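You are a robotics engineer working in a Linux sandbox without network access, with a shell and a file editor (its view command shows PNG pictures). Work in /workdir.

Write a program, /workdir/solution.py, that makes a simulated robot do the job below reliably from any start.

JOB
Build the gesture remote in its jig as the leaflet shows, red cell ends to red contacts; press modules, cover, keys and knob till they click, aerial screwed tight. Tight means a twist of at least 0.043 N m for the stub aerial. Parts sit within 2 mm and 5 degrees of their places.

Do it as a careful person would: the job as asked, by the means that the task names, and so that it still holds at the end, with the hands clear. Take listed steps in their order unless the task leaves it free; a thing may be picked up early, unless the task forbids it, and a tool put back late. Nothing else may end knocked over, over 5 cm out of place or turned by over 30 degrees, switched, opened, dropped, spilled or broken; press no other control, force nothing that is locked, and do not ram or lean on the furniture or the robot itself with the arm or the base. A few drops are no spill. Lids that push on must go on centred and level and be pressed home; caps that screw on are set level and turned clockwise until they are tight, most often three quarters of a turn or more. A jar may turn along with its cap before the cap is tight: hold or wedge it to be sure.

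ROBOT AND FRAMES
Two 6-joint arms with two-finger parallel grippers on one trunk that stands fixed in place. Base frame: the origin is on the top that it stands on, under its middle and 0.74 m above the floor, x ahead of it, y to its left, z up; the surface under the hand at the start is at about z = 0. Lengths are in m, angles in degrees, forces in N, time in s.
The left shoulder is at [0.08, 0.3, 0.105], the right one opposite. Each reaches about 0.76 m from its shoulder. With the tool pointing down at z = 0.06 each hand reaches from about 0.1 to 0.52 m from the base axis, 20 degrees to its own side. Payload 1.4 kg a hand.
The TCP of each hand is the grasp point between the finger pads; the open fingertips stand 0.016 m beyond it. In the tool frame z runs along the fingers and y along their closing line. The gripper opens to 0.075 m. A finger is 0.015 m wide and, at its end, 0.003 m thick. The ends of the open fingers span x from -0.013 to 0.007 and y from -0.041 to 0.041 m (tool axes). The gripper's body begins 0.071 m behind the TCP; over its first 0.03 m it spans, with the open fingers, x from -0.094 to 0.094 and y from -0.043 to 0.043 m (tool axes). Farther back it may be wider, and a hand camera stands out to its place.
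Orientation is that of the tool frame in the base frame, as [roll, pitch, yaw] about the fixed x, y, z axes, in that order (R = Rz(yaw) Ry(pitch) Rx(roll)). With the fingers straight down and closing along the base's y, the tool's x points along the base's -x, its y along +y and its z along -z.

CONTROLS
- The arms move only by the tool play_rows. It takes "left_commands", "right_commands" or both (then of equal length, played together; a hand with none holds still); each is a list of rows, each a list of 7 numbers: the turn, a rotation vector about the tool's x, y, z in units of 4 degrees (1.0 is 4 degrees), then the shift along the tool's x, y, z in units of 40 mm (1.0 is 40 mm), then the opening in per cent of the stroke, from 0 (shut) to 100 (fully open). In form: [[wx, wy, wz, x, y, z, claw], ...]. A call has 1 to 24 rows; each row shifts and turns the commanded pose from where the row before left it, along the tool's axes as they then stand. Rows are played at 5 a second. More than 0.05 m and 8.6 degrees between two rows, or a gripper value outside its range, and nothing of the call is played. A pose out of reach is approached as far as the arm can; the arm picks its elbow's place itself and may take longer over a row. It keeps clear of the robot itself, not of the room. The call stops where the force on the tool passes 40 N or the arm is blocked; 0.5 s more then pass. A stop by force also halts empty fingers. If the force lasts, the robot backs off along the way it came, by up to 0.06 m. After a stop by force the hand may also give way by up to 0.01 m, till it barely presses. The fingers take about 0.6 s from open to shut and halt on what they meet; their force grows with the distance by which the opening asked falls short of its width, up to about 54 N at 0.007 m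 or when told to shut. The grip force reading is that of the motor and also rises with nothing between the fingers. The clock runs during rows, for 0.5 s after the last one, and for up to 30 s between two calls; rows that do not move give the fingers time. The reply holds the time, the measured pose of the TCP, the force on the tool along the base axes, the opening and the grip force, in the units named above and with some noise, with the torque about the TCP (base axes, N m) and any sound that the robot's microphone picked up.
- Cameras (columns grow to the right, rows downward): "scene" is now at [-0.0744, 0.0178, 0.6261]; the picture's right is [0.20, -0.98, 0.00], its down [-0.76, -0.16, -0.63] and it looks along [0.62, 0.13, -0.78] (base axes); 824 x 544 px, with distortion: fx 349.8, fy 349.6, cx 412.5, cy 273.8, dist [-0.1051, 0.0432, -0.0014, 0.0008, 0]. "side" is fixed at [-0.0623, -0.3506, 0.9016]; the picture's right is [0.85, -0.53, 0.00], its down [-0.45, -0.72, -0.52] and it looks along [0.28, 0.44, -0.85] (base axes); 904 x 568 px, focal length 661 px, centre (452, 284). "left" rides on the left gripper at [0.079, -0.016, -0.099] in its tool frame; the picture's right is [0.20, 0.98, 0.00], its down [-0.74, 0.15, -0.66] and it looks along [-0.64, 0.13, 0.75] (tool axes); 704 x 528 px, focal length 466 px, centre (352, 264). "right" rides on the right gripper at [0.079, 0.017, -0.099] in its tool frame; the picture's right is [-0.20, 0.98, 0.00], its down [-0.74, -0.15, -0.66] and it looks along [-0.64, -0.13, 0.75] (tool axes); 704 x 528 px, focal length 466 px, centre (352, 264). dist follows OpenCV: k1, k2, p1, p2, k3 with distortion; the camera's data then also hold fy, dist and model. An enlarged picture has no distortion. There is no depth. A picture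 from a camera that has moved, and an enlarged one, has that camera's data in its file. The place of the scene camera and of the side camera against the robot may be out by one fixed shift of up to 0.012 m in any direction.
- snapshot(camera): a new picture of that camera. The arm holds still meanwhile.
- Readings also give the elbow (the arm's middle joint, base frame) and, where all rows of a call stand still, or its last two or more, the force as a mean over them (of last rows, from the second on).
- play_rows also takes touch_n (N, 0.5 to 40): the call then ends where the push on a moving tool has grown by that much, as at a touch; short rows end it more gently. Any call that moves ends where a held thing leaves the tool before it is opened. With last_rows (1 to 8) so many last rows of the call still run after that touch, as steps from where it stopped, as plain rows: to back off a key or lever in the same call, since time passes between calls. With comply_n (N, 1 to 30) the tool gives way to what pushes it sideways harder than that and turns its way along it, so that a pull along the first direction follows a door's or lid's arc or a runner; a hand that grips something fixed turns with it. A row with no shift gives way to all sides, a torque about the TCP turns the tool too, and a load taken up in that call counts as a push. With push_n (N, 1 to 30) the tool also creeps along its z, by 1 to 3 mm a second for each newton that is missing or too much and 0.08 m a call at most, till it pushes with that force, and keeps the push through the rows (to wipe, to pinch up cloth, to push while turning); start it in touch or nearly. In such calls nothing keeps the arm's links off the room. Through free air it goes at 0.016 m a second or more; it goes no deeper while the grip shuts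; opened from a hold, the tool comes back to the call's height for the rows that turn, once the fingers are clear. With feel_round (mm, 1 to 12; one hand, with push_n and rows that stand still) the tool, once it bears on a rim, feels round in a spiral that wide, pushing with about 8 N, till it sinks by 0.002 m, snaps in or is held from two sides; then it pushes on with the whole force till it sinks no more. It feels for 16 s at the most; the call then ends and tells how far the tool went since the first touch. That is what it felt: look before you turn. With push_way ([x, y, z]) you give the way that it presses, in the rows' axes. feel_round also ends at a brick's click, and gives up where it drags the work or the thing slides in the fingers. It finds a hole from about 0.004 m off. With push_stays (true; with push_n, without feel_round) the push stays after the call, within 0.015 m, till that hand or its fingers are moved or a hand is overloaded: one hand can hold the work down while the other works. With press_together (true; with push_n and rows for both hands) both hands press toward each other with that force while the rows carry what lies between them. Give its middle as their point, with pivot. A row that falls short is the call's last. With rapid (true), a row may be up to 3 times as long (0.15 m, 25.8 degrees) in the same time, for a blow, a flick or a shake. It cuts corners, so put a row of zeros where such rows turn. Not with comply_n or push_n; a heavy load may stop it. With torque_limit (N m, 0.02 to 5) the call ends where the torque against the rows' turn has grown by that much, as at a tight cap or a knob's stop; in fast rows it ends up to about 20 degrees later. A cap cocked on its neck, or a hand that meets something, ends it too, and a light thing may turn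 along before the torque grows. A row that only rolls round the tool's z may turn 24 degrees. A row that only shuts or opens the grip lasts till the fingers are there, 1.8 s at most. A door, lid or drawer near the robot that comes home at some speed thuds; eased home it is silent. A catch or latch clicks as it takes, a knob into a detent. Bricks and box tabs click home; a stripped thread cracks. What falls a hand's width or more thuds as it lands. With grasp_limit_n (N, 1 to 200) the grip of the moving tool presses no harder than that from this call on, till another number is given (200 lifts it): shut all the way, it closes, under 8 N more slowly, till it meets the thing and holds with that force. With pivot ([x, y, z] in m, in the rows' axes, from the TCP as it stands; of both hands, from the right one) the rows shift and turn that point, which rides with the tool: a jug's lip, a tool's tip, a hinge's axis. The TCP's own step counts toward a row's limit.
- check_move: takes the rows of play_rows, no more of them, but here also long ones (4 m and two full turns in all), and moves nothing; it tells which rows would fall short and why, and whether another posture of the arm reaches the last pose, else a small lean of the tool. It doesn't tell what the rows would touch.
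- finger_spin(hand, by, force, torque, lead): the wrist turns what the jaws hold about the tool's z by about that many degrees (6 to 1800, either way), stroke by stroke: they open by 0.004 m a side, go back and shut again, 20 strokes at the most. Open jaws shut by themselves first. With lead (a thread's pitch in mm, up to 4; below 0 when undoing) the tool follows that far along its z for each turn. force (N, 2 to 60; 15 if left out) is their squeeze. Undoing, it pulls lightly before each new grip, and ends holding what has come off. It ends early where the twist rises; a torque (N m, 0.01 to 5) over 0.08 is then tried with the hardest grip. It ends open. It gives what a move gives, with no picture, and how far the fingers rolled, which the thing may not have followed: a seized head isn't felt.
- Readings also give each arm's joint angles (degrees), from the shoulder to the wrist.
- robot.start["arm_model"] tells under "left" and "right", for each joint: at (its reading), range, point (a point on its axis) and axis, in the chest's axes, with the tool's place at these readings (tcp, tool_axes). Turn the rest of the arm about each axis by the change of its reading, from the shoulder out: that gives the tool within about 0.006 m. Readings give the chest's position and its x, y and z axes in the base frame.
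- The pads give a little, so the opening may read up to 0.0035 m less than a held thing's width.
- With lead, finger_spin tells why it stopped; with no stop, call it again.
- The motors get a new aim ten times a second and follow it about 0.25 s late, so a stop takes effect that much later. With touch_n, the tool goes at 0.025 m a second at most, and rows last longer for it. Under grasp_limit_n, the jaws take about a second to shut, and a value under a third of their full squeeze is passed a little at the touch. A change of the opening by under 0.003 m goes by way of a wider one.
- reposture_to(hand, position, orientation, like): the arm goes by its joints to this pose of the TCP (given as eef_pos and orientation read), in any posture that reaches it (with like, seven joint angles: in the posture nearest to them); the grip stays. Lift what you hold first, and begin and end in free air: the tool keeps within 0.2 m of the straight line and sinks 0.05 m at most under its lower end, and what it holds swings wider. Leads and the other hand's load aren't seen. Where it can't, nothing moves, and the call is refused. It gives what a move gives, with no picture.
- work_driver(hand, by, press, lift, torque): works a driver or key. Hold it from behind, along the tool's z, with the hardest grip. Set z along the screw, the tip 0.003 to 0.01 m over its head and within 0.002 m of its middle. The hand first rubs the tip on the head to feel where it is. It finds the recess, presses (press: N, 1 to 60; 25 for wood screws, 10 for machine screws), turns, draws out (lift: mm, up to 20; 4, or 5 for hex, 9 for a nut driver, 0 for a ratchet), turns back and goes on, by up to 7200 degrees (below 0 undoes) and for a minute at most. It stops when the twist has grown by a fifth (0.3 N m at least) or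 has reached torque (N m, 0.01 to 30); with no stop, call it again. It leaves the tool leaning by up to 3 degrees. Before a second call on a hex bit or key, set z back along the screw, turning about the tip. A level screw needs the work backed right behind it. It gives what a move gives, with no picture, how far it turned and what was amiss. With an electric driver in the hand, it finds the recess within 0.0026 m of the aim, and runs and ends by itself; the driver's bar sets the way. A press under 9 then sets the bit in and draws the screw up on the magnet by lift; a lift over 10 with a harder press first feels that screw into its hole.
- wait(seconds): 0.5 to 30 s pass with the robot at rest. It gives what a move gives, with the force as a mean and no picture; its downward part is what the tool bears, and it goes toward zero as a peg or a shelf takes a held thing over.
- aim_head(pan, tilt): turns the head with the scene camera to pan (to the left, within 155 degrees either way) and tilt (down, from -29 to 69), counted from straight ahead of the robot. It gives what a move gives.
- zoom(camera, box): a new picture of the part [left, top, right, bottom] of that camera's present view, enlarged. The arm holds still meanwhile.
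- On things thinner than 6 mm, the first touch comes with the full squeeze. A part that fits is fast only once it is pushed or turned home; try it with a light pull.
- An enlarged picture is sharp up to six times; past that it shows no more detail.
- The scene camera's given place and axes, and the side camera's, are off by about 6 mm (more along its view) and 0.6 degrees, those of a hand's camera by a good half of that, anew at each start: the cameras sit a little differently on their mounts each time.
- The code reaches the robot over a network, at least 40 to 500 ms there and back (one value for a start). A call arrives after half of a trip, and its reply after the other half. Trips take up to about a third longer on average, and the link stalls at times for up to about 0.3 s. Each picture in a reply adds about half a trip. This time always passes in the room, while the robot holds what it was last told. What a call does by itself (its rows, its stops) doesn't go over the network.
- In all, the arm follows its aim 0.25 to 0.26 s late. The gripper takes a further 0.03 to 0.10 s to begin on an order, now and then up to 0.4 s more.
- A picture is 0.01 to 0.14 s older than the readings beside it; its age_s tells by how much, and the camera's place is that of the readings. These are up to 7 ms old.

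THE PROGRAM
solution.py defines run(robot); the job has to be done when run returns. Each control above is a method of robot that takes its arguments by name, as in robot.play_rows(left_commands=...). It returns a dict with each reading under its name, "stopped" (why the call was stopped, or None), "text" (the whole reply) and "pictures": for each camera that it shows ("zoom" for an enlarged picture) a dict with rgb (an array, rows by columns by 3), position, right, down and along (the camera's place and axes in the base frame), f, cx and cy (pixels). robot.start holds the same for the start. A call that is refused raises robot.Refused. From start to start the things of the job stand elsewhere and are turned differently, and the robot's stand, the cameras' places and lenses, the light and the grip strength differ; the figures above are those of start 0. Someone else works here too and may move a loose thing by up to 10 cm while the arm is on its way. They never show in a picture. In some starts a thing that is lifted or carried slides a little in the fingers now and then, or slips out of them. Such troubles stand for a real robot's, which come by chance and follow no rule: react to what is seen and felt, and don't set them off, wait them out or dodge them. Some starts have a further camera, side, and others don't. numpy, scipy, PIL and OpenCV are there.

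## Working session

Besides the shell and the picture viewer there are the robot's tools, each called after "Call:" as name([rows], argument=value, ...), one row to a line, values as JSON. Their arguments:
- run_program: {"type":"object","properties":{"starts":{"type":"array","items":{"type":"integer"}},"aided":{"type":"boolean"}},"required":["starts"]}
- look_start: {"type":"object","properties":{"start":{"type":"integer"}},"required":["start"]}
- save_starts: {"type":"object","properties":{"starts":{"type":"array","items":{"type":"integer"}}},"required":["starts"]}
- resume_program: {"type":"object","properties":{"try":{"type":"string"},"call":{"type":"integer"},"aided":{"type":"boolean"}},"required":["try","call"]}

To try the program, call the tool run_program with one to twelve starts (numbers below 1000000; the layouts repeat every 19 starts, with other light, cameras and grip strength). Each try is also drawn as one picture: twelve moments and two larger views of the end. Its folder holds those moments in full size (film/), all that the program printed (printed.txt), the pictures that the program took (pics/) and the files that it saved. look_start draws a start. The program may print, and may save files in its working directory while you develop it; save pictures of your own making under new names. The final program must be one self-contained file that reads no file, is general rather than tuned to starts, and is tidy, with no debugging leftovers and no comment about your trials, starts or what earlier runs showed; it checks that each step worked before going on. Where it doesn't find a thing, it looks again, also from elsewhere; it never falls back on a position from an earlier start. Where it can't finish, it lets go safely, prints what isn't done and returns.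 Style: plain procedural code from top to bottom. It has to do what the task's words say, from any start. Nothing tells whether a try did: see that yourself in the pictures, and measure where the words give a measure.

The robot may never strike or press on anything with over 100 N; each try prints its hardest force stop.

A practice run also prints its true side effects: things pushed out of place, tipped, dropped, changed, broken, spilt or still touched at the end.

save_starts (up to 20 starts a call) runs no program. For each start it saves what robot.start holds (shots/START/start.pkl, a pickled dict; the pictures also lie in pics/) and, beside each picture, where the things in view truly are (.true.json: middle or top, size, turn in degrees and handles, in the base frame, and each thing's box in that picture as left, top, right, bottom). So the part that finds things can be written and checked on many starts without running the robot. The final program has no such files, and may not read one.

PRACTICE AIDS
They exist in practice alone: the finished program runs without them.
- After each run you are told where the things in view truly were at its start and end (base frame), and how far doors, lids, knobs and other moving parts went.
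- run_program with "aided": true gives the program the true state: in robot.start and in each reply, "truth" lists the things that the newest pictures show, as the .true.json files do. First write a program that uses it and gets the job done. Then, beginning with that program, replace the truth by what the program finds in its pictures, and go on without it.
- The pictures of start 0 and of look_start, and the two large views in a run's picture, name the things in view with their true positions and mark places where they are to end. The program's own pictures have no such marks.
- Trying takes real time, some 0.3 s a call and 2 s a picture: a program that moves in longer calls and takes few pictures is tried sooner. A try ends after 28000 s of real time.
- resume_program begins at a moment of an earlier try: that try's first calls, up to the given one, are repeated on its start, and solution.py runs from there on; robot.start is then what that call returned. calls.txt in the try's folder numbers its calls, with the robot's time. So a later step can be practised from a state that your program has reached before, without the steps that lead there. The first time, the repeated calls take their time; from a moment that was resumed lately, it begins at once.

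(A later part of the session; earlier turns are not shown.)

```bash
cd /workdir; cat src/55_find.py
```

```text
# ---------------------------------------------------------------- finding the parts

def set_exposure(job, view):
    """Scale a view's brightness so that mat and table look as they should."""
    grid = picture_grid(view, 24)
    expected = look_along(view, bench_things(job) + loose_things(job) + view['in front'], grid)[4]
    scales = np.geomspace(0.2, 2.5, 60, dtype=np.float32)
    seen = sample(smooth_image(view, 1.5), grid)
    fits = np.log(TINT_ODDS[expected, tint_index(seen * scales[:, None, None])] + 1e-5).sum(1)
    view['gain'] = view['gain'] * scales[(gaussian_filter(fits, 2) - 10 * np.log(scales) ** 2).argmax()]


def outline_mask(view, things, grow):
    mask = np.zeros(view['size'][::-1], np.uint8)
    for shape, T in things:
        points = carry(T, shape['corners'])
        pixels, ahead = project(view, points), carry(inverse(view['T']), points)[:, 2] > 0.02
        for ring in shape['rings']:
            if ahead[ring].all():
                cv2.fillConvexPoly(mask, cv2.convexHull(np.clip(pixels[ring], -2e4, 2e4).astype(np.int32)), 1)
    return cv2.dilate(mask, np.ones((2 * int(grow) + 1,) * 2, np.uint8)) > 0


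def robot_mask(job, view):
    """Where a view may show the robot."""
    if view['in front']:
        return outline_mask(view, view['in front'] + held_things(arm_of(job, view['camera'])), 3)
    solids, hands = [cone('any', 0, 0, 0, 45, 115), box('any', -40, 0, 0, 200, 100, 50)], []
    for arm in job['arms']:
        foot = arm['foot'][:2] + arm['errors'][6:8]
        solids += [box('any', *foot / MM - [6, 0], 0, 5, 92, 210), cone('any', *foot / MM, 0, 140, 90)]
        balls = arm_balls(arm, joints_for(arm, arm['read'])) / MM
        solids += [cone('any', x, y, z - 0.7 * r, z + 0.7 * r, 2.2 * r, sides=8) for (x, y, z), r in zip(balls, BALL_RADII / MM)]
        hands.append((make_shape(finger_solids(arm['opening']) + PALM), hand_pose(arm)))
    return outline_mask(view, hands + [(make_shape(solids), np.eye(4))], 2)


def unexplained_patches(job, view):
    """Patches in a view that have a loose part's colour and are no known thing; small black ones come last."""
    shares = colour_shares(smooth_image(view))
    scale = view['f'] / max(view['T'][2, 3], 0.1)
    known, robot = outline_mask(view, loose_things(job), 3 * MM * scale + 1), robot_mask(job, view)
    built, patches = built_solids(job) + JIG, []
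    for colour in {part['colour'] for part in job['parts'] if not part['done']}:
        same = [solid for solid in built if LOOKS_LIKE.get(solid[0], solid[0]) in (colour, 'any')
                or (solid[0], colour) == ('board', 'green')]
        mask = (shares[colour] + shares['green'] * (colour == 'board') > 0.5) & ~known
        if same:
            mask &= ~outline_mask(view, [(make_shape(same), job['bench'])], 2.5 * MM * scale + 1)
        core = np.ones((max(2, int((6 if colour in ('white', 'black') else 1.5) * MM * scale + 0.5)),) * 2, np.uint8)
        _, labels, stats, middles = cv2.connectedComponentsWithStats(cv2.morphologyEx(mask.astype(np.uint8), cv2.MORPH_OPEN, core))
        on_robot = np.bincount(labels[robot], minlength=len(stats)) / stats[:, 4].clip(1)
        largest = max(part['shape']['radius'] for part in job['parts'] if part['colour'] == colour and not part['done'])
        for (_, _, wide, high, area), middle, share in zip(stats[1:], middles[1:], on_robot[1:]):
            point = at_height(view, middle, MAT_TOP)
            metres = carry(inverse(view['T']), point)[2] / view['f']
            if (on_table(job, point) and metres > 0 and 25 * MM ** 2 < area * metres ** 2 < 6 * largest ** 2
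                    and (share < 0.25 or colour not in ('white', 'black'))):
                patches.append({'colour': colour, 'pixel': middle, 'point': point, 'size': max(wide, high) * metres,
                                'area': area * metres ** 2})
    return sorted(patches, key=lambda patch: (patch['colour'] in ('black', 'white') and patch['area'] < 0.002, -patch['area']))


def evidence_maps(view, part, pixels, cell):
    """For each of a part's colours: how much the pixels speak for it and against the ground."""
    own = {LOOKS_LIKE.get(name, name) for name in part['shape']['colours']}
    shares = colour_shares(sample(smooth_image(view, max(0.5, 0.3 * cell)), pixels), own)
    ground = shares['mat'] + shares['wood']
    shares['board'] = shares['green'] = shares['board'] + shares['green']
    usable = in_picture(view, pixels, 1) & (sample(outline_mask(view, view['in front'], 2).astype(np.float32), pixels) < 0.5)
    maps = {name: 0.5 - 0.8 * ground if name == 'any' else 1.4 * shares[name] - 0.4 - 0.4 * ground for name in own}
    return {name: (value * usable).astype(np.float32) for name, value in maps.items()}


def painted(view, part, T, pixels, nearer_than=np.inf):
    """Which of the pixels a part at T would show in each of its colours; sides count less, as they mirror the ground."""
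    shape = part['shape']
    distance, face = cast_rays(shape, T, view['T'][:3, 3], rays(view, pixels.reshape(-1, 2)))
    names = np.array([LOOKS_LIKE.get(name, name) for name in shape['colours']])[shape['owner'][face]]
    weight = (distance < nearer_than) * np.where((names == 'white') & (shape['planes'][face, :3] @ T[2, :3] < 0.4), 0.2, 1.0)
    return {name: ((names == name) * weight).reshape(pixels.shape[:2]).astype(np.float32) for name in set(names)}


def pixel_window(middle, cell, half):
    steps = np.arange(-half, half + 1) * cell
    return np.stack(np.meshgrid(steps, steps), -1) + middle


def resting_pose(view, part, R, pixel, level):
    """A part turned by R, with its middle at the pixel and its lowest point at the level."""
    shape = part['shape']
    rise = -((shape['corners'] - shape['middle']) @ R[2]).min()
    return pose(at_height(view, pixel, level + rise), R) @ pose(-shape['middle'])


def lowest(part, T):
    return carry(T, part['shape']['corners'])[:, 2].min()


def agreement(job, view, part, T):
    """How much of the view a part at T explains, in square mm, and what share of its own outline that is."""
    middle = carry(T, part['shape']['middle'])
    metres = np.linalg.norm(middle - view['T'][:3, 3]) / view['f']
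    cell = 1.2 * part['shape']['radius'] / metres / 24
    pixels = pixel_window(project(view, middle), cell, 24)
    behind = look_along(view, bench_things(job)[:1], pixels.reshape(-1, 2))[0] + 3 * MM
    maps, masks = evidence_maps(view, part, pixels, cell), painted(view, part, T, pixels, behind)
    total = sum((maps[name] * mask).sum() for name, mask in masks.items())
    shown = sum(((maps[name] != 0) * mask).sum() for name, mask in masks.items())
    return total * (cell * metres / MM) ** 2, total / max(shown, 0.4 * sum(mask.sum() for mask in masks.values()), 1)


def bore_forward(view, part, T):
    """Turn a cap's pose end for end if the end that faces the camera says so."""
    height = part['shape']['high'][2]
    facing = T[:3, 2] @ unit(view['T'][:3, 3] - T[:3, 3])
    ring = carry(turns_about(UP, 16), np.array([[1.0, 0, 0], [2.0, 0, 0], [4.8, 0, 0], [5.8, 0, 0]]) * MM)
    light = sample(smooth_image(view), project(view, carry(T, ring + UP * height * (facing > 0)))).sum(-1)
    hollow = np.median(light[:, :2]) < 0.85 * np.median(light[:, 2:])
    if abs(facing) > 0.25 and hollow != (facing < 0):
        return T @ pose(UP * height, turn(ASIDE, 180))
    return T


def propped(job, part, T):
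    """Whether a part at T lies in one of its own ways, or leans on something."""
    if tipping(part, T[2, :3])[0] < 6:
        return True
    corners = carry(T, part['shape']['corners'])
    points = np.vstack([np.linspace(corners[a], corners[b], 8) for a, b in part['shape']['edges']])
    chart = height_map(fixed_things(job) + loose_things(job, part), T[:3, 3], part['shape']['radius'] + 0.02, MM)
    heights = heights_at(widened(chart, 2 * MM), points)
    return np.any((heights > points[:, 2] - 2.5 * MM) & (heights > points[:, 2].min() + 3 * MM))


def refine(job, view, part, T, tilt, twists=(0,)):
    """Fit a loose part's edges, letting it tilt by about that many degrees. Gives the pose and how good it is."""
    shape, big = part['shape'], part['shape']['radius'] > 0.05
    others = bench_things(job) + loose_things(job, part)
    size = view['f'] / np.linalg.norm(T[:3, 3] - view['T'][:3, 3]) * MM
    rise = 10 if big else 2.5 if view['in front'] else 0.5 + tilt / 4
    weights = weights_from(spread([20, 20, rise], [tilt, tilt, 12]), T[:3, :3] @ shape['middle'])
    aligned = coarse_align(view, shape, T, others, int((12 if big else 4) * size) + 1, twists)
    reaches = [int(np.clip(r * size, 2, 24)) for r in ((6, 3, 1.5, 1) if big else (2.4, 1.3, 0.7))]
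    T, share, _ = fit_edges([view], shape, aligned, others, T, weights, reaches, 250)
    area, fill = agreement(job, view, part, T)
    score = (area + 0.5 * (shape['radius'] / MM) ** 2 * share) * (0.3 + share) * (1 if propped(job, part, T) else 0.7)
    return {'part': part, 'T': T, 'share': share, 'fill': fill, 'score': score}


def likely_poses(job, view, part, pixel, reach):
    """The poses, lying any way within some metres of a pixel, in which a part best covers its colours; and how they may tilt."""
    shape, ground = part['shape'], at_height(view, pixel, MAT_TOP)
    cell = 1.25 * shape['radius'] * view['f'] / np.linalg.norm(ground - view['T'][:3, 3]) / 16
    slack = int(np.ceil(reach / (1.25 * shape['radius'] / 16)))
    maps = evidence_maps(view, part, pixel_window(pixel, cell, 16 + slack), cell)
    window, trials, chosen = pixel_window(pixel, cell, 16), [], []
    level = MAT_TOP * (within_mat(job, ground) > -0.005)
    for index, up in enumerate(part['lies']):
        same = np.sum(carry(part['turns'], up[None])[:, 0] @ up > 0.999)
        for facing in np.arange(0, 360 / same, 15):
            R = turn(UP, facing) @ turn_between(up, UP)
            masks = painted(view, part, resting_pose(view, part, R, pixel, level), window)
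            scores = sum(cv2.matchTemplate(maps[name], mask, cv2.TM_CCORR) for name, mask in masks.items())
            _, score, _, at = cv2.minMaxLoc(scores)
            trials.append((score * (1.15 if index == 0 else 1), index, R, pixel + (np.array(at) - slack) * cell))
    trials.sort(key=lambda trial: -trial[0])
    for score, index, R, middle in trials:
        alike = [other for other in chosen if other[0] == index]
        if score > max(0.75 * trials[0][0], 0) and len(chosen) < 6 and len(alike) < 2 and all(
                apart(pose(R=R) @ part['turns'], pose(R=other[1]))[1].min() > 35 for other in alike):
            chosen.append((index, R, middle))
    poses = []
    for index, R, middle in chosen:
        built = view['T'][2, 3] + rays(view, middle)[2] * min(look_along(view, bench_things(job), middle[None])[0][0], 2)
        for level in (0, MAT_TOP, built):
            T = resting_pose(view, part, R, middle, level)
            inside = within_mat(job, carry(T, shape['middle']))
            if (inside < 0.008 if level == 0 else inside > -0.002 if level == MAT_TOP else level > MAT_TOP + 2 * MM):
                poses.append((T, 1 if index == 0 else 2.5 if index < len(part['rests']) else 9))
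    return poses


def search(job, view, part, pixel, reach):
    """The likeliest pose of a part near a pixel, with how good it is; or None."""
    twists = (0, -5, 5) if part['shape']['radius'] > 0.02 else (0,)
    known = [] if part['T'] is None or np.linalg.norm(project(view, carry(part['T'], part['shape']['middle'])) - pixel) > 1 else [part['T']]
    found = ([refine(job, view, part, T, tilt, twists) for T, tilt in likely_poses(job, view, part, pixel, reach)]
             + [refine(job, view, part, T, 1.5, twists) for T in known])
    log(job, '  search', part['name'], [(round(f['score']), round(float(f['share']), 2), round(float(f['fill']), 2), round(float(angle_between(f['T'][:3, 2], UP)))) for f in found])  #DEV
    best = max(found, key=lambda one: one['score'], default=None)
    if best is None or (best['fill'] < 0.3 and best['share'] < 0.5):
        return None
    freed = refine(job, view, part, best['T'], 8)
    best = freed if freed['score'] > 1.07 * best['score'] else best
    if part['kind'] in ('key', 'knob'):
        best['T'] = bore_forward(view, part, best['T'])
    return best if best['share'] > 0.28 else None


def well_in_view(view, part, T):
    pixels = project(view, carry(T, part['shape']['corners']))
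    return in_picture(view, pixels, 3).mean() > (0.6 if part['shape']['radius'] > 0.05 else 0.97)


def is_missing(job, part):
    return part['T'] is None and not part['done'] and all(arm['held'] is not part for arm in job['arms'])


def covered(view, things, pixel):
    return outline_mask(view, things, 4)[tuple(np.round(pixel[::-1]).astype(int))]


def forget_absent(job, view):
    """Forget the places of loose parts where the view shows bare ground."""
    robot, shares = robot_mask(job, view), colour_shares(smooth_image(view))
    for part in job['parts']:
        if part['T'] is not None and not part['done'] and well_in_view(view, part, part['T']):
            outline = outline_mask(view, [(part['shape'], part['T'])], 0)
            rows, columns = np.nonzero(outline & ~robot)
            if len(rows) > 0.8 * outline.sum() > 0:
                some = np.c_[columns, rows][::len(rows) // 200 + 1]
                open_to_view = look_along(view, [(part['shape'], part['T'])] + bench_things(job)[:1], some)[1] != 1
                if open_to_view.mean() > 0.7 and (shares['mat'] + shares['wood'])[rows, columns].mean() > 0.88:
                    log(job, 'gone', part['name'])  #DEV
                    part['T'] = None


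def explain_view(job, view):
    """Give the unexplained patches in a view to the missing parts that suit them best."""
    taken = []
    for patch in unexplained_patches(job, view)[:10]:
        kinds = {part['name']: part for part in job['parts'][::-1] if is_missing(job, part) and part['colour'] == patch['colour']
                 and 0.03 < patch['area'] / part['shape']['radius'] ** 2 < 6}
        if not covered(view, taken, patch['pixel']):
            found = [search(job, view, part, patch['pixel'], 0.9 * part['shape']['radius']) for part in kinds.values()]
            best = max([one for one in found if one], key=lambda one: one['score'], default=None)
            if best:
                part = best['part']
                taken.append((part['shape'], best['T']))
                if well_in_view(view, part, best['T']) and best['share'] * best['fill'] > 0.2:
                    part['T'] = best['T']
                    log(job, 'found', part['name'], carry(best['T'], part['shape']['middle']) / MM, angle_between(best['T'][:3, 2], UP), best['share'], best['fill'])  #DEV


def scan(job, camera):
    """Look over all that a camera sees, with a closer look at each patch that may be a missing part."""
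    view = take_view(job, camera)
    if job['eyes'][camera]['gain'] is None:
        balance_colours(job, view)
    set_exposure(job, view)
    forget_absent(job, view)
    log_view(job, 'scan ' + camera, view, loose_things(job))  #DEV
    looked = []
    for patch in unexplained_patches(job, view):
        if (any(is_missing(job, part) and part['colour'] == patch['colour'] for part in job['parts']) and len(looked) < 25
                and not covered(view, loose_things(job), patch['pixel'])
                and all(np.linalg.norm(patch['point'] - point) > 0.02 for point in looked)):
            looked.append(patch['point'])
            close = take_view(job, camera, patch['point'], max(0.1, 1.5 * patch['size']))
            set_exposure(job, close)
            explain_view(job, close)
            log_view(job, 'close ' + patch['colour'], close, loose_things(job))  #DEV


def aim_head(job, pan):
    note_reply(job, job['robot'].aim_head(pan=float(pan), tilt=55))


def survey(job, wanted):
    """Look for parts with the head, with the arms put in one place and another. False if some stay missing."""
    ahead = heading(job['bench'][:3, 3]) / 2
    for short_by in (0, 50, 100):
        for pan in (ahead, ahead + 30, ahead - 30):
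            if any(is_missing(job, part) for part in wanted):
                for arm in job['arms']:
                    park(job, arm, short_by)
                aim_head(job, pan)
                scan(job, 'scene')
    return not any(is_missing(job, part) for part in wanted)


def comb(job, part):
    """Look for a part with the hands' cameras, over the whole bench and from several sides."""
    spots = [job['bench'][:3, 3] * [1, 1, 0]] + [np.array([x, y, 0]) for y in (0.15, 0.4, -0.15, -0.4) for x in (0.42, 0.17)]
    for swivel in (0, 80, -80):
        for spot in spots:
            arm = job['arms'][int(spot[1] < 0)]
            if is_missing(job, part) and on_table(job, spot - [0.05, 0, 0]):
                take_turn(job, arm)
                set_opening(arm, 0.075)
                try:
                    travel(job, arm, viewpoint(job, arm, spot, swivel, 0, 0, 0.2))
                except RuntimeError:
                    continue
                scan(job, arm['side'])


def seek(job, part):
    """Find a part that is not where it was: from where the hand stands, then with the head, then with both hands."""
    for arm in job['arms']:
        if arm['parked'] is None:
            scan(job, arm['side'])
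    if not survey(job, [part]):
        comb(job, part)
    if is_missing(job, part):
        part['tries'] += 2
        raise RuntimeError('the %s was not found' % part['name'])
```

```bash
cd /workdir; cat src/30_edges.py src/25_colours.py
```

```text
# ---------------------------------------------------------------- pictures, and fitting shapes to their edges

def make_view(picture, gain=(1.0, 1.0, 1.0)):
    """A picture with its camera's pose, free of distortion and colour cast."""
    rgb, f, cx, cy = picture['rgb'], picture['f'], picture['cx'] - 0.5, picture['cy'] - 0.5
    if picture.get('dist') is not None:
        lens = np.array([[f, 0, cx], [0, picture.get('fy', f), cy], [0, 0, 1]])
        rgb = cv2.undistort(rgb, lens, np.array(picture['dist'], float), None, np.array([[f, 0, cx], [0, f, cy], [0, 0, 1]]))
    return {'T': camera_pose(picture), 'f': f, 'centre': np.array([cx, cy]), 'raw': rgb, 'in front': [], 'blurred': {},
            'gain': np.array(gain, np.float32), 'size': np.array(rgb.shape[1::-1])}


def smooth_image(view, blur=0.7):
    blur = round(blur, 1)
    if blur not in view['blurred']:
        view['blurred'][blur] = cv2.GaussianBlur(view['raw'].astype(np.float32), (0, 0), blur)
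    return view['blurred'][blur] * view['gain']


def project(view, points):
    local = carry(inverse(view['T']), points)
    return local[..., :2] / np.maximum(local[..., 2:], 1e-3) * view['f'] + view['centre']


def rays(view, pixels):
    flat = (np.asarray(pixels, float) - view['centre']) / view['f']
    return unit(np.concatenate([flat, np.ones_like(flat[..., :1])], -1)) @ view['T'][:3, :3].T


def at_height(view, pixel, z):
    way, origin = rays(view, pixel), view['T'][:3, 3]
    return origin + way * ((z - origin[2]) / way[..., 2:])


def in_picture(view, pixels, margin=0):
    return np.all((pixels >= margin) & (pixels <= view['size'] - 1 - margin), -1)


def sample(image, pixels):
    flat = pixels.reshape(len(pixels), -1, 2).astype(np.float32)
    values = cv2.remap(image, flat, None, cv2.INTER_LINEAR, borderMode=cv2.BORDER_REPLICATE)
    return values.reshape(pixels.shape[:-1] + image.shape[2:])


def look_along(view, things, pixels):
    """What the things, given as (shape, pose), should show at the pixels: distance, thing, solid, normal, colour."""
    origin, ways = view['T'][:3, 3], rays(view, pixels)
    distance, which, solid = np.full(len(ways), np.inf), np.full(len(ways), -1), np.full(len(ways), -1)
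    normal, colour = np.zeros((len(ways), 3)), np.full(len(ways), PALETTE.index('any'))
    for index, (shape, T) in enumerate(things):
        middle = carry(T, shape['middle']) - origin
        near = np.flatnonzero(middle @ middle - (ways @ middle) ** 2 < shape['radius'] ** 2)
        if len(near):
            found, face = cast_rays(shape, T, origin, ways[near])
            nearer = found < distance[near]
            hit, face = near[nearer], face[nearer]
            distance[hit], which[hit], solid[hit] = found[nearer], index, shape['owner'][face]
            normal[hit] = shape['planes'][face, :3] @ T[:3, :3].T
            colour[hit] = np.array([PALETTE.index(name) for name in shape['colours']])[solid[hit]]
    return distance, which, solid, normal, colour


def visible_edges(view, shape, T, others=(), count=500):
    """Points on the edges of a shape that the view should show, with the colours to expect on both sides."""
    front = shape['planes'][:, :3] @ carry(inverse(T), view['T'][:3, 3]) > shape['planes'][:, 3]
    a, b = shape['faces'].T
    sharp = np.sum(shape['planes'][a, :3] * shape['planes'][b, :3], 1) < 0.8
    drawn = (front[a] != front[b]) | (front[a] & front[b] & sharp)
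    corners = carry(T, shape['corners'])
    ahead = (corners - view['T'][:3, 3]) @ view['T'][:3, 2] > 0.02
    drawn &= ahead[shape['edges']].all(1)
    edges, owner, outline = shape['edges'][drawn], shape['owner'][a[drawn]], (front[a] != front[b])[drawn]
    if not len(edges):
        return None
    pixels = project(view, corners)
    spans = pixels[edges[:, 1]] - pixels[edges[:, 0]]
    lengths = np.linalg.norm(spans, axis=1) + 1e-9
    ends = np.cumsum(lengths)
    stations = np.arange(1.0, ends[-1], max(2.5, ends[-1] / 20000))
    on = np.searchsorted(ends, stations)
    share = (1 - (ends[on] - stations) / lengths[on])[:, None]
    points = corners[edges[on, 0]] * (1 - share) + corners[edges[on, 1]] * share
    at = project(view, points)
    keep = np.flatnonzero(in_picture(view, at, 4))
    if len(keep) < 4:
        return None
    keep = keep[np.linspace(0, len(keep) - 1, min(len(keep), 2 * count)).astype(int)]
    on, points, at = on[keep], points[keep], at[keep]
    across = unit(spans[on][:, ::-1] * [1, -1])
    seen = look_along(view, [(shape, T)] + list(others), np.r_[at - 0.6 * across, at + 0.6 * across])
    distance, which, solid, normal, names = [np.stack(np.split(x, 2)) for x in seen]
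    colour = PALETTE_RGB[names] * lighting(0.25 * (1 + normal[..., 2:]) ** 2)
    depth = np.linalg.norm(points - view['T'][:3, 3], axis=1)
    slack = 0.0004 + 3 * depth / view['f']
    own = (which == 0) & ((np.abs(distance - depth) < slack) | ((solid == owner[on]) & outline[on]))
    shown = own.any(0) & (own | (distance > depth - 2 * slack)).all(0)
    tints = np.log(colour + DARKNESS)
    step = tints[1] - tints[0]
    plain = ~(np.linalg.norm(step, axis=1) > 0.35) | (names[0] == names[1])
    distinct = (~plain | (np.sum(normal[0] * normal[1], 1) < 0.8) | (np.isnan(colour[0, :, 0]) != np.isnan(colour[1, :, 0]))
                | ~(np.abs(distance[0] - np.minimum(distance[1], 9)) < 6 * slack))
    keep = shown & distinct
    if keep.sum() < 4:
        return None
    return {'points': carry(inverse(T), points[keep]), 'across': across[keep], 'plain': plain[keep],
            'before': colour[0, keep], 'after': colour[1, keep], 'names': names[:, keep]}


def edge_evidence(image, edges, pixels, reach):
    """For offsets across each edge: how steeply the picture changes there, and how well its two sides suit the edge."""
    across = edges['across'][:, None]
    offsets = np.arange(-reach - 3, reach + 4)[None, :, None]
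    line = pixels[:, None] + offsets * across
    along = across[..., ::-1] * [1, -1]
    profile = (sample(image, line - along) + sample(image, line) + sample(image, line + along)) / 3
    change = profile[:, 4:-2] - profile[:, 2:-4]
    plain = edges['plain'][:, None]
    expected = unit(np.nan_to_num(edges['after'] - edges['before']))[:, None]
    steep = np.where(plain, np.linalg.norm(change, axis=2), np.sum(change * expected, 2))
    tints = np.log(profile + DARKNESS)
    strength = np.linalg.norm(tints[:, 4:-2] - tints[:, 2:-4], axis=2)
    index = tint_index(profile)
    suit = TINT_SUITS[edges['names'][0][:, None], index[:, 1:-5]] * TINT_SUITS[edges['names'][1][:, None], index[:, 5:-1]]
    quality = strength ** 2 / (strength ** 2 + 0.1 ** 2) * (steep > 0) * (0.1 + 0.9 * suit) * np.where(plain, 0.6, 1.0)
    return steep, quality


def edge_peaks(image, edges, pixels, reach):
    """The three likeliest offsets of each edge in the picture, in pixels, and their qualities."""
    steep, quality = edge_evidence(image, edges, pixels, reach + 1)
    left, mid, right = steep[:, :-2], steep[:, 1:-1], steep[:, 2:]
    peak = (mid > left) & (mid >= right)
    offset = np.arange(-reach, reach + 1) + np.clip(0.5 * (left - right) / np.minimum(left - 2 * mid + right, -1e-6), -0.5, 0.5)
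    quality = quality[:, 1:-1] * peak * np.sqrt(np.clip(mid / (mid.max(1, keepdims=True) + 1e-6), 0, 1))
    best = np.argsort(-quality, axis=1)[:, :3]
    return np.take_along_axis(offset, best, 1), np.take_along_axis(quality, best, 1)


def pixel_slopes(view, points, about):
    """How the pixels of the points move when these shift, and turn about a point."""
    local = carry(inverse(view['T']), points)
    slopes = np.zeros((len(points), 2, 3))
    slopes[:, 0, 0] = slopes[:, 1, 1] = 1
    slopes[:, :, 2] = -local[:, :2] / local[:, 2:]
    slopes = slopes * (view['f'] / local[:, 2])[:, None, None] @ view['T'][:3, :3].T
    return np.concatenate([slopes, np.cross((points - about)[:, None], slopes)], 2)


def coarse_align(view, shape, T, others, reach, twists=(0.0,)):
    """The pose of the shape, swung round the camera and about the upright, whose edges best meet the picture's."""
    edges = visible_edges(view, shape, T, list(others) + view['in front'], 300)
    if edges is None:
        return T
    stride = max(1, int(round(reach / 14)))
    tints = np.log(smooth_image(view, 0.5 + 0.6 * stride) + DARKNESS)
    expected = unit(np.nan_to_num(np.log((edges['after'] + DARKNESS) / (edges['before'] + DARKNESS))))[:, None]
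    steps = np.arange(-reach, reach + 1, stride)
    shifts = np.stack(np.meshgrid(steps, steps), -1).reshape(-1, 2)
    best = (-np.inf, T)
    for twist in twists:
        trial = nudged(T, np.r_[0, 0, 0, UP * np.radians(twist)], carry(T, shape['middle']))
        pixels = project(view, carry(trial, edges['points']))
        spots, across = pixels[:, None] + shifts, edges['across'][:, None] * stride
        change = sample(tints, spots + across) - sample(tints, spots - across)
        gain = np.where(edges['plain'][:, None], 0.3 * np.linalg.norm(change, axis=2), np.sum(change * expected, 2))
        score = np.tanh(gain / 0.3).sum(0)
        if score.max() > best[0]:
            middle = pixels.mean(0)
            swing = turn_between(rays(view, middle), rays(view, middle + shifts[score.argmax()]))
            best = (score.max(), nudged(trial, np.r_[0, 0, 0, rotation_vector(swing)], view['T'][:3, 3]))
    return best[1]


def fit_edges(views, shape, T, others=(), guess=None, weights=None, reaches=(10, 5, 3), count=400):
    """Move a shape till its edges lie on those in the views.

    Gives the pose, the share of the expected edges that were met, and the weights of the result.
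    """
    guess = T if guess is None else guess
    weights = spread(30, 30) if weights is None else weights
    images = [smooth_image(view) for view in views]
    share, total = 0.0, weights
    for reach in reaches:
        found = []
        for view, image in zip(views, images):
            edges = visible_edges(view, shape, T, list(others) + view['in front'], count)
            if edges is not None:
                pixels = project(view, carry(T, edges['points']))
                found.append((view, edges, pixels) + edge_peaks(image, edges, pixels, reach))
        if not found:
            return T, 0.0, weights
        for width in np.linspace(0.7, 0.35, 4) * reach:
            total, pull, met, wanted = weights.copy(), weights @ difference(guess, T), 0.0, 0.0
            for view, edges, pixels, offsets, qualities in found:
                points = carry(T, edges['points'])
                gaps = offsets - np.sum((project(view, points) - pixels) * edges['across'], 1)[:, None]
                votes = qualities * np.exp(-0.5 * (gaps / width) ** 2)
                pick = votes.argmax(1)[:, None]
                gap, vote = np.take_along_axis(gaps, pick, 1)[:, 0], np.take_along_axis(votes, pick, 1)[:, 0]
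                slopes = np.einsum('ni,nij->nj', edges['across'], pixel_slopes(view, points, T[:3, 3]))
                trust = vote * min(1.0, 60 / len(vote)) / max(0.8, 0.5 * width) ** 2
                total += slopes.T @ (slopes * trust[:, None])
                pull += slopes.T @ (gap * trust)
                met += vote.sum()
                wanted += np.where(edges['plain'], 0.6, 1.0).sum()
            T = nudged(T, np.linalg.solve(total, pull))
            share = met / wanted
    return T, share, total


# ---------------------------------------------------------------- colours in light and shade

PALETTE = list(COLOURS)
PALETTE_RGB = np.array(list(COLOURS.values()), np.float32)
PART_COLOURS = ('red', 'orange', 'yellow', 'green', 'blue', 'purple', 'white', 'black', 'board', 'brass')
LOOKS_LIKE = {'cover': 'black', 'finger': 'black', 'tray': 'white', 'jig': 'wood', 'rim': 'wood', 'grey': 'any'}
DARKNESS, TINT_STEP, TINT_COUNT = 14.0, 0.065, 50
SHADE = np.array([0.09, 0.06, 0.02])


def lighting(direct, depth=1.0):
    """How bright red, green and blue look with that share of the direct light; what is left in shade is brownish."""
    return (direct + (1 - direct) * SHADE[0] * (SHADE / SHADE[0]) ** depth) ** (1 / 2.2)


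def tint_index(rgb):
    steps = np.clip(np.log(np.maximum(rgb, 0) / DARKNESS + 1) / TINT_STEP + 0.5, 0, TINT_COUNT - 1).astype(int)
    return steps @ [TINT_COUNT ** 2, TINT_COUNT, 1]


def tint_tables(count=60000):
    """For each colour and each tint in a picture: how often the colour shows as that tint, and how well the two suit."""
    chance = np.random.default_rng(0)
    direct = np.where(chance.random((count, 1)) < 0.45, 1.0, chance.random((count, 1)) ** 3)
    dimming = chance.normal(0, 0.15, (count, 1)) - chance.exponential(0.18, (count, 1)) * (1 - direct)
    light = lighting(direct, chance.uniform(0.3, 1.9, (count, 1))) * np.exp(dimming)
    sheen = chance.exponential(1, (count, 1)) ** 1.5
    cast, grain = np.exp(chance.normal(0, 0.025, (count, 3))), chance.normal(0, 1.2, (count, 3))
    often, suits = [], []
    for name, colour in zip(PALETTE[:-1], PALETTE_RGB):
        gloss = 7 if name in MATT else 32
        seen = np.minimum((colour ** 2.2 + sheen * gloss ** 2.2) ** (1 / 2.2) * light, 300) * cast + grain
        counts = np.bincount(tint_index(seen), minlength=TINT_COUNT ** 3).reshape([TINT_COUNT] * 3).astype(np.float32) / count
        often.append(gaussian_filter(counts, 0.6).ravel() + 0.05 * gaussian_filter(counts, 2.0).ravel())
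        suits.append(1 - 1 / (1 + gaussian_filter(counts, 1.4).ravel() / 1e-5))
    return np.array(often + [0 * often[0] + 2e-6]), np.array(suits + [0 * suits[0] + 0.9])


TINT_ODDS, TINT_SUITS = tint_tables()


def colour_shares(image, favoured=()):
    """For each pixel, how likely it is to show the ground and each of the parts' colours."""
    index = tint_index(image)
    odds = {name: TINT_ODDS[PALETTE.index(name)][index] * (5 if name in ('mat', 'wood', *favoured) else 1)
            for name in ('mat', 'wood') + PART_COLOURS}
    total = sum(odds.values()) + 2e-7
    return {name: value / total for name, value in odds.items()}
```

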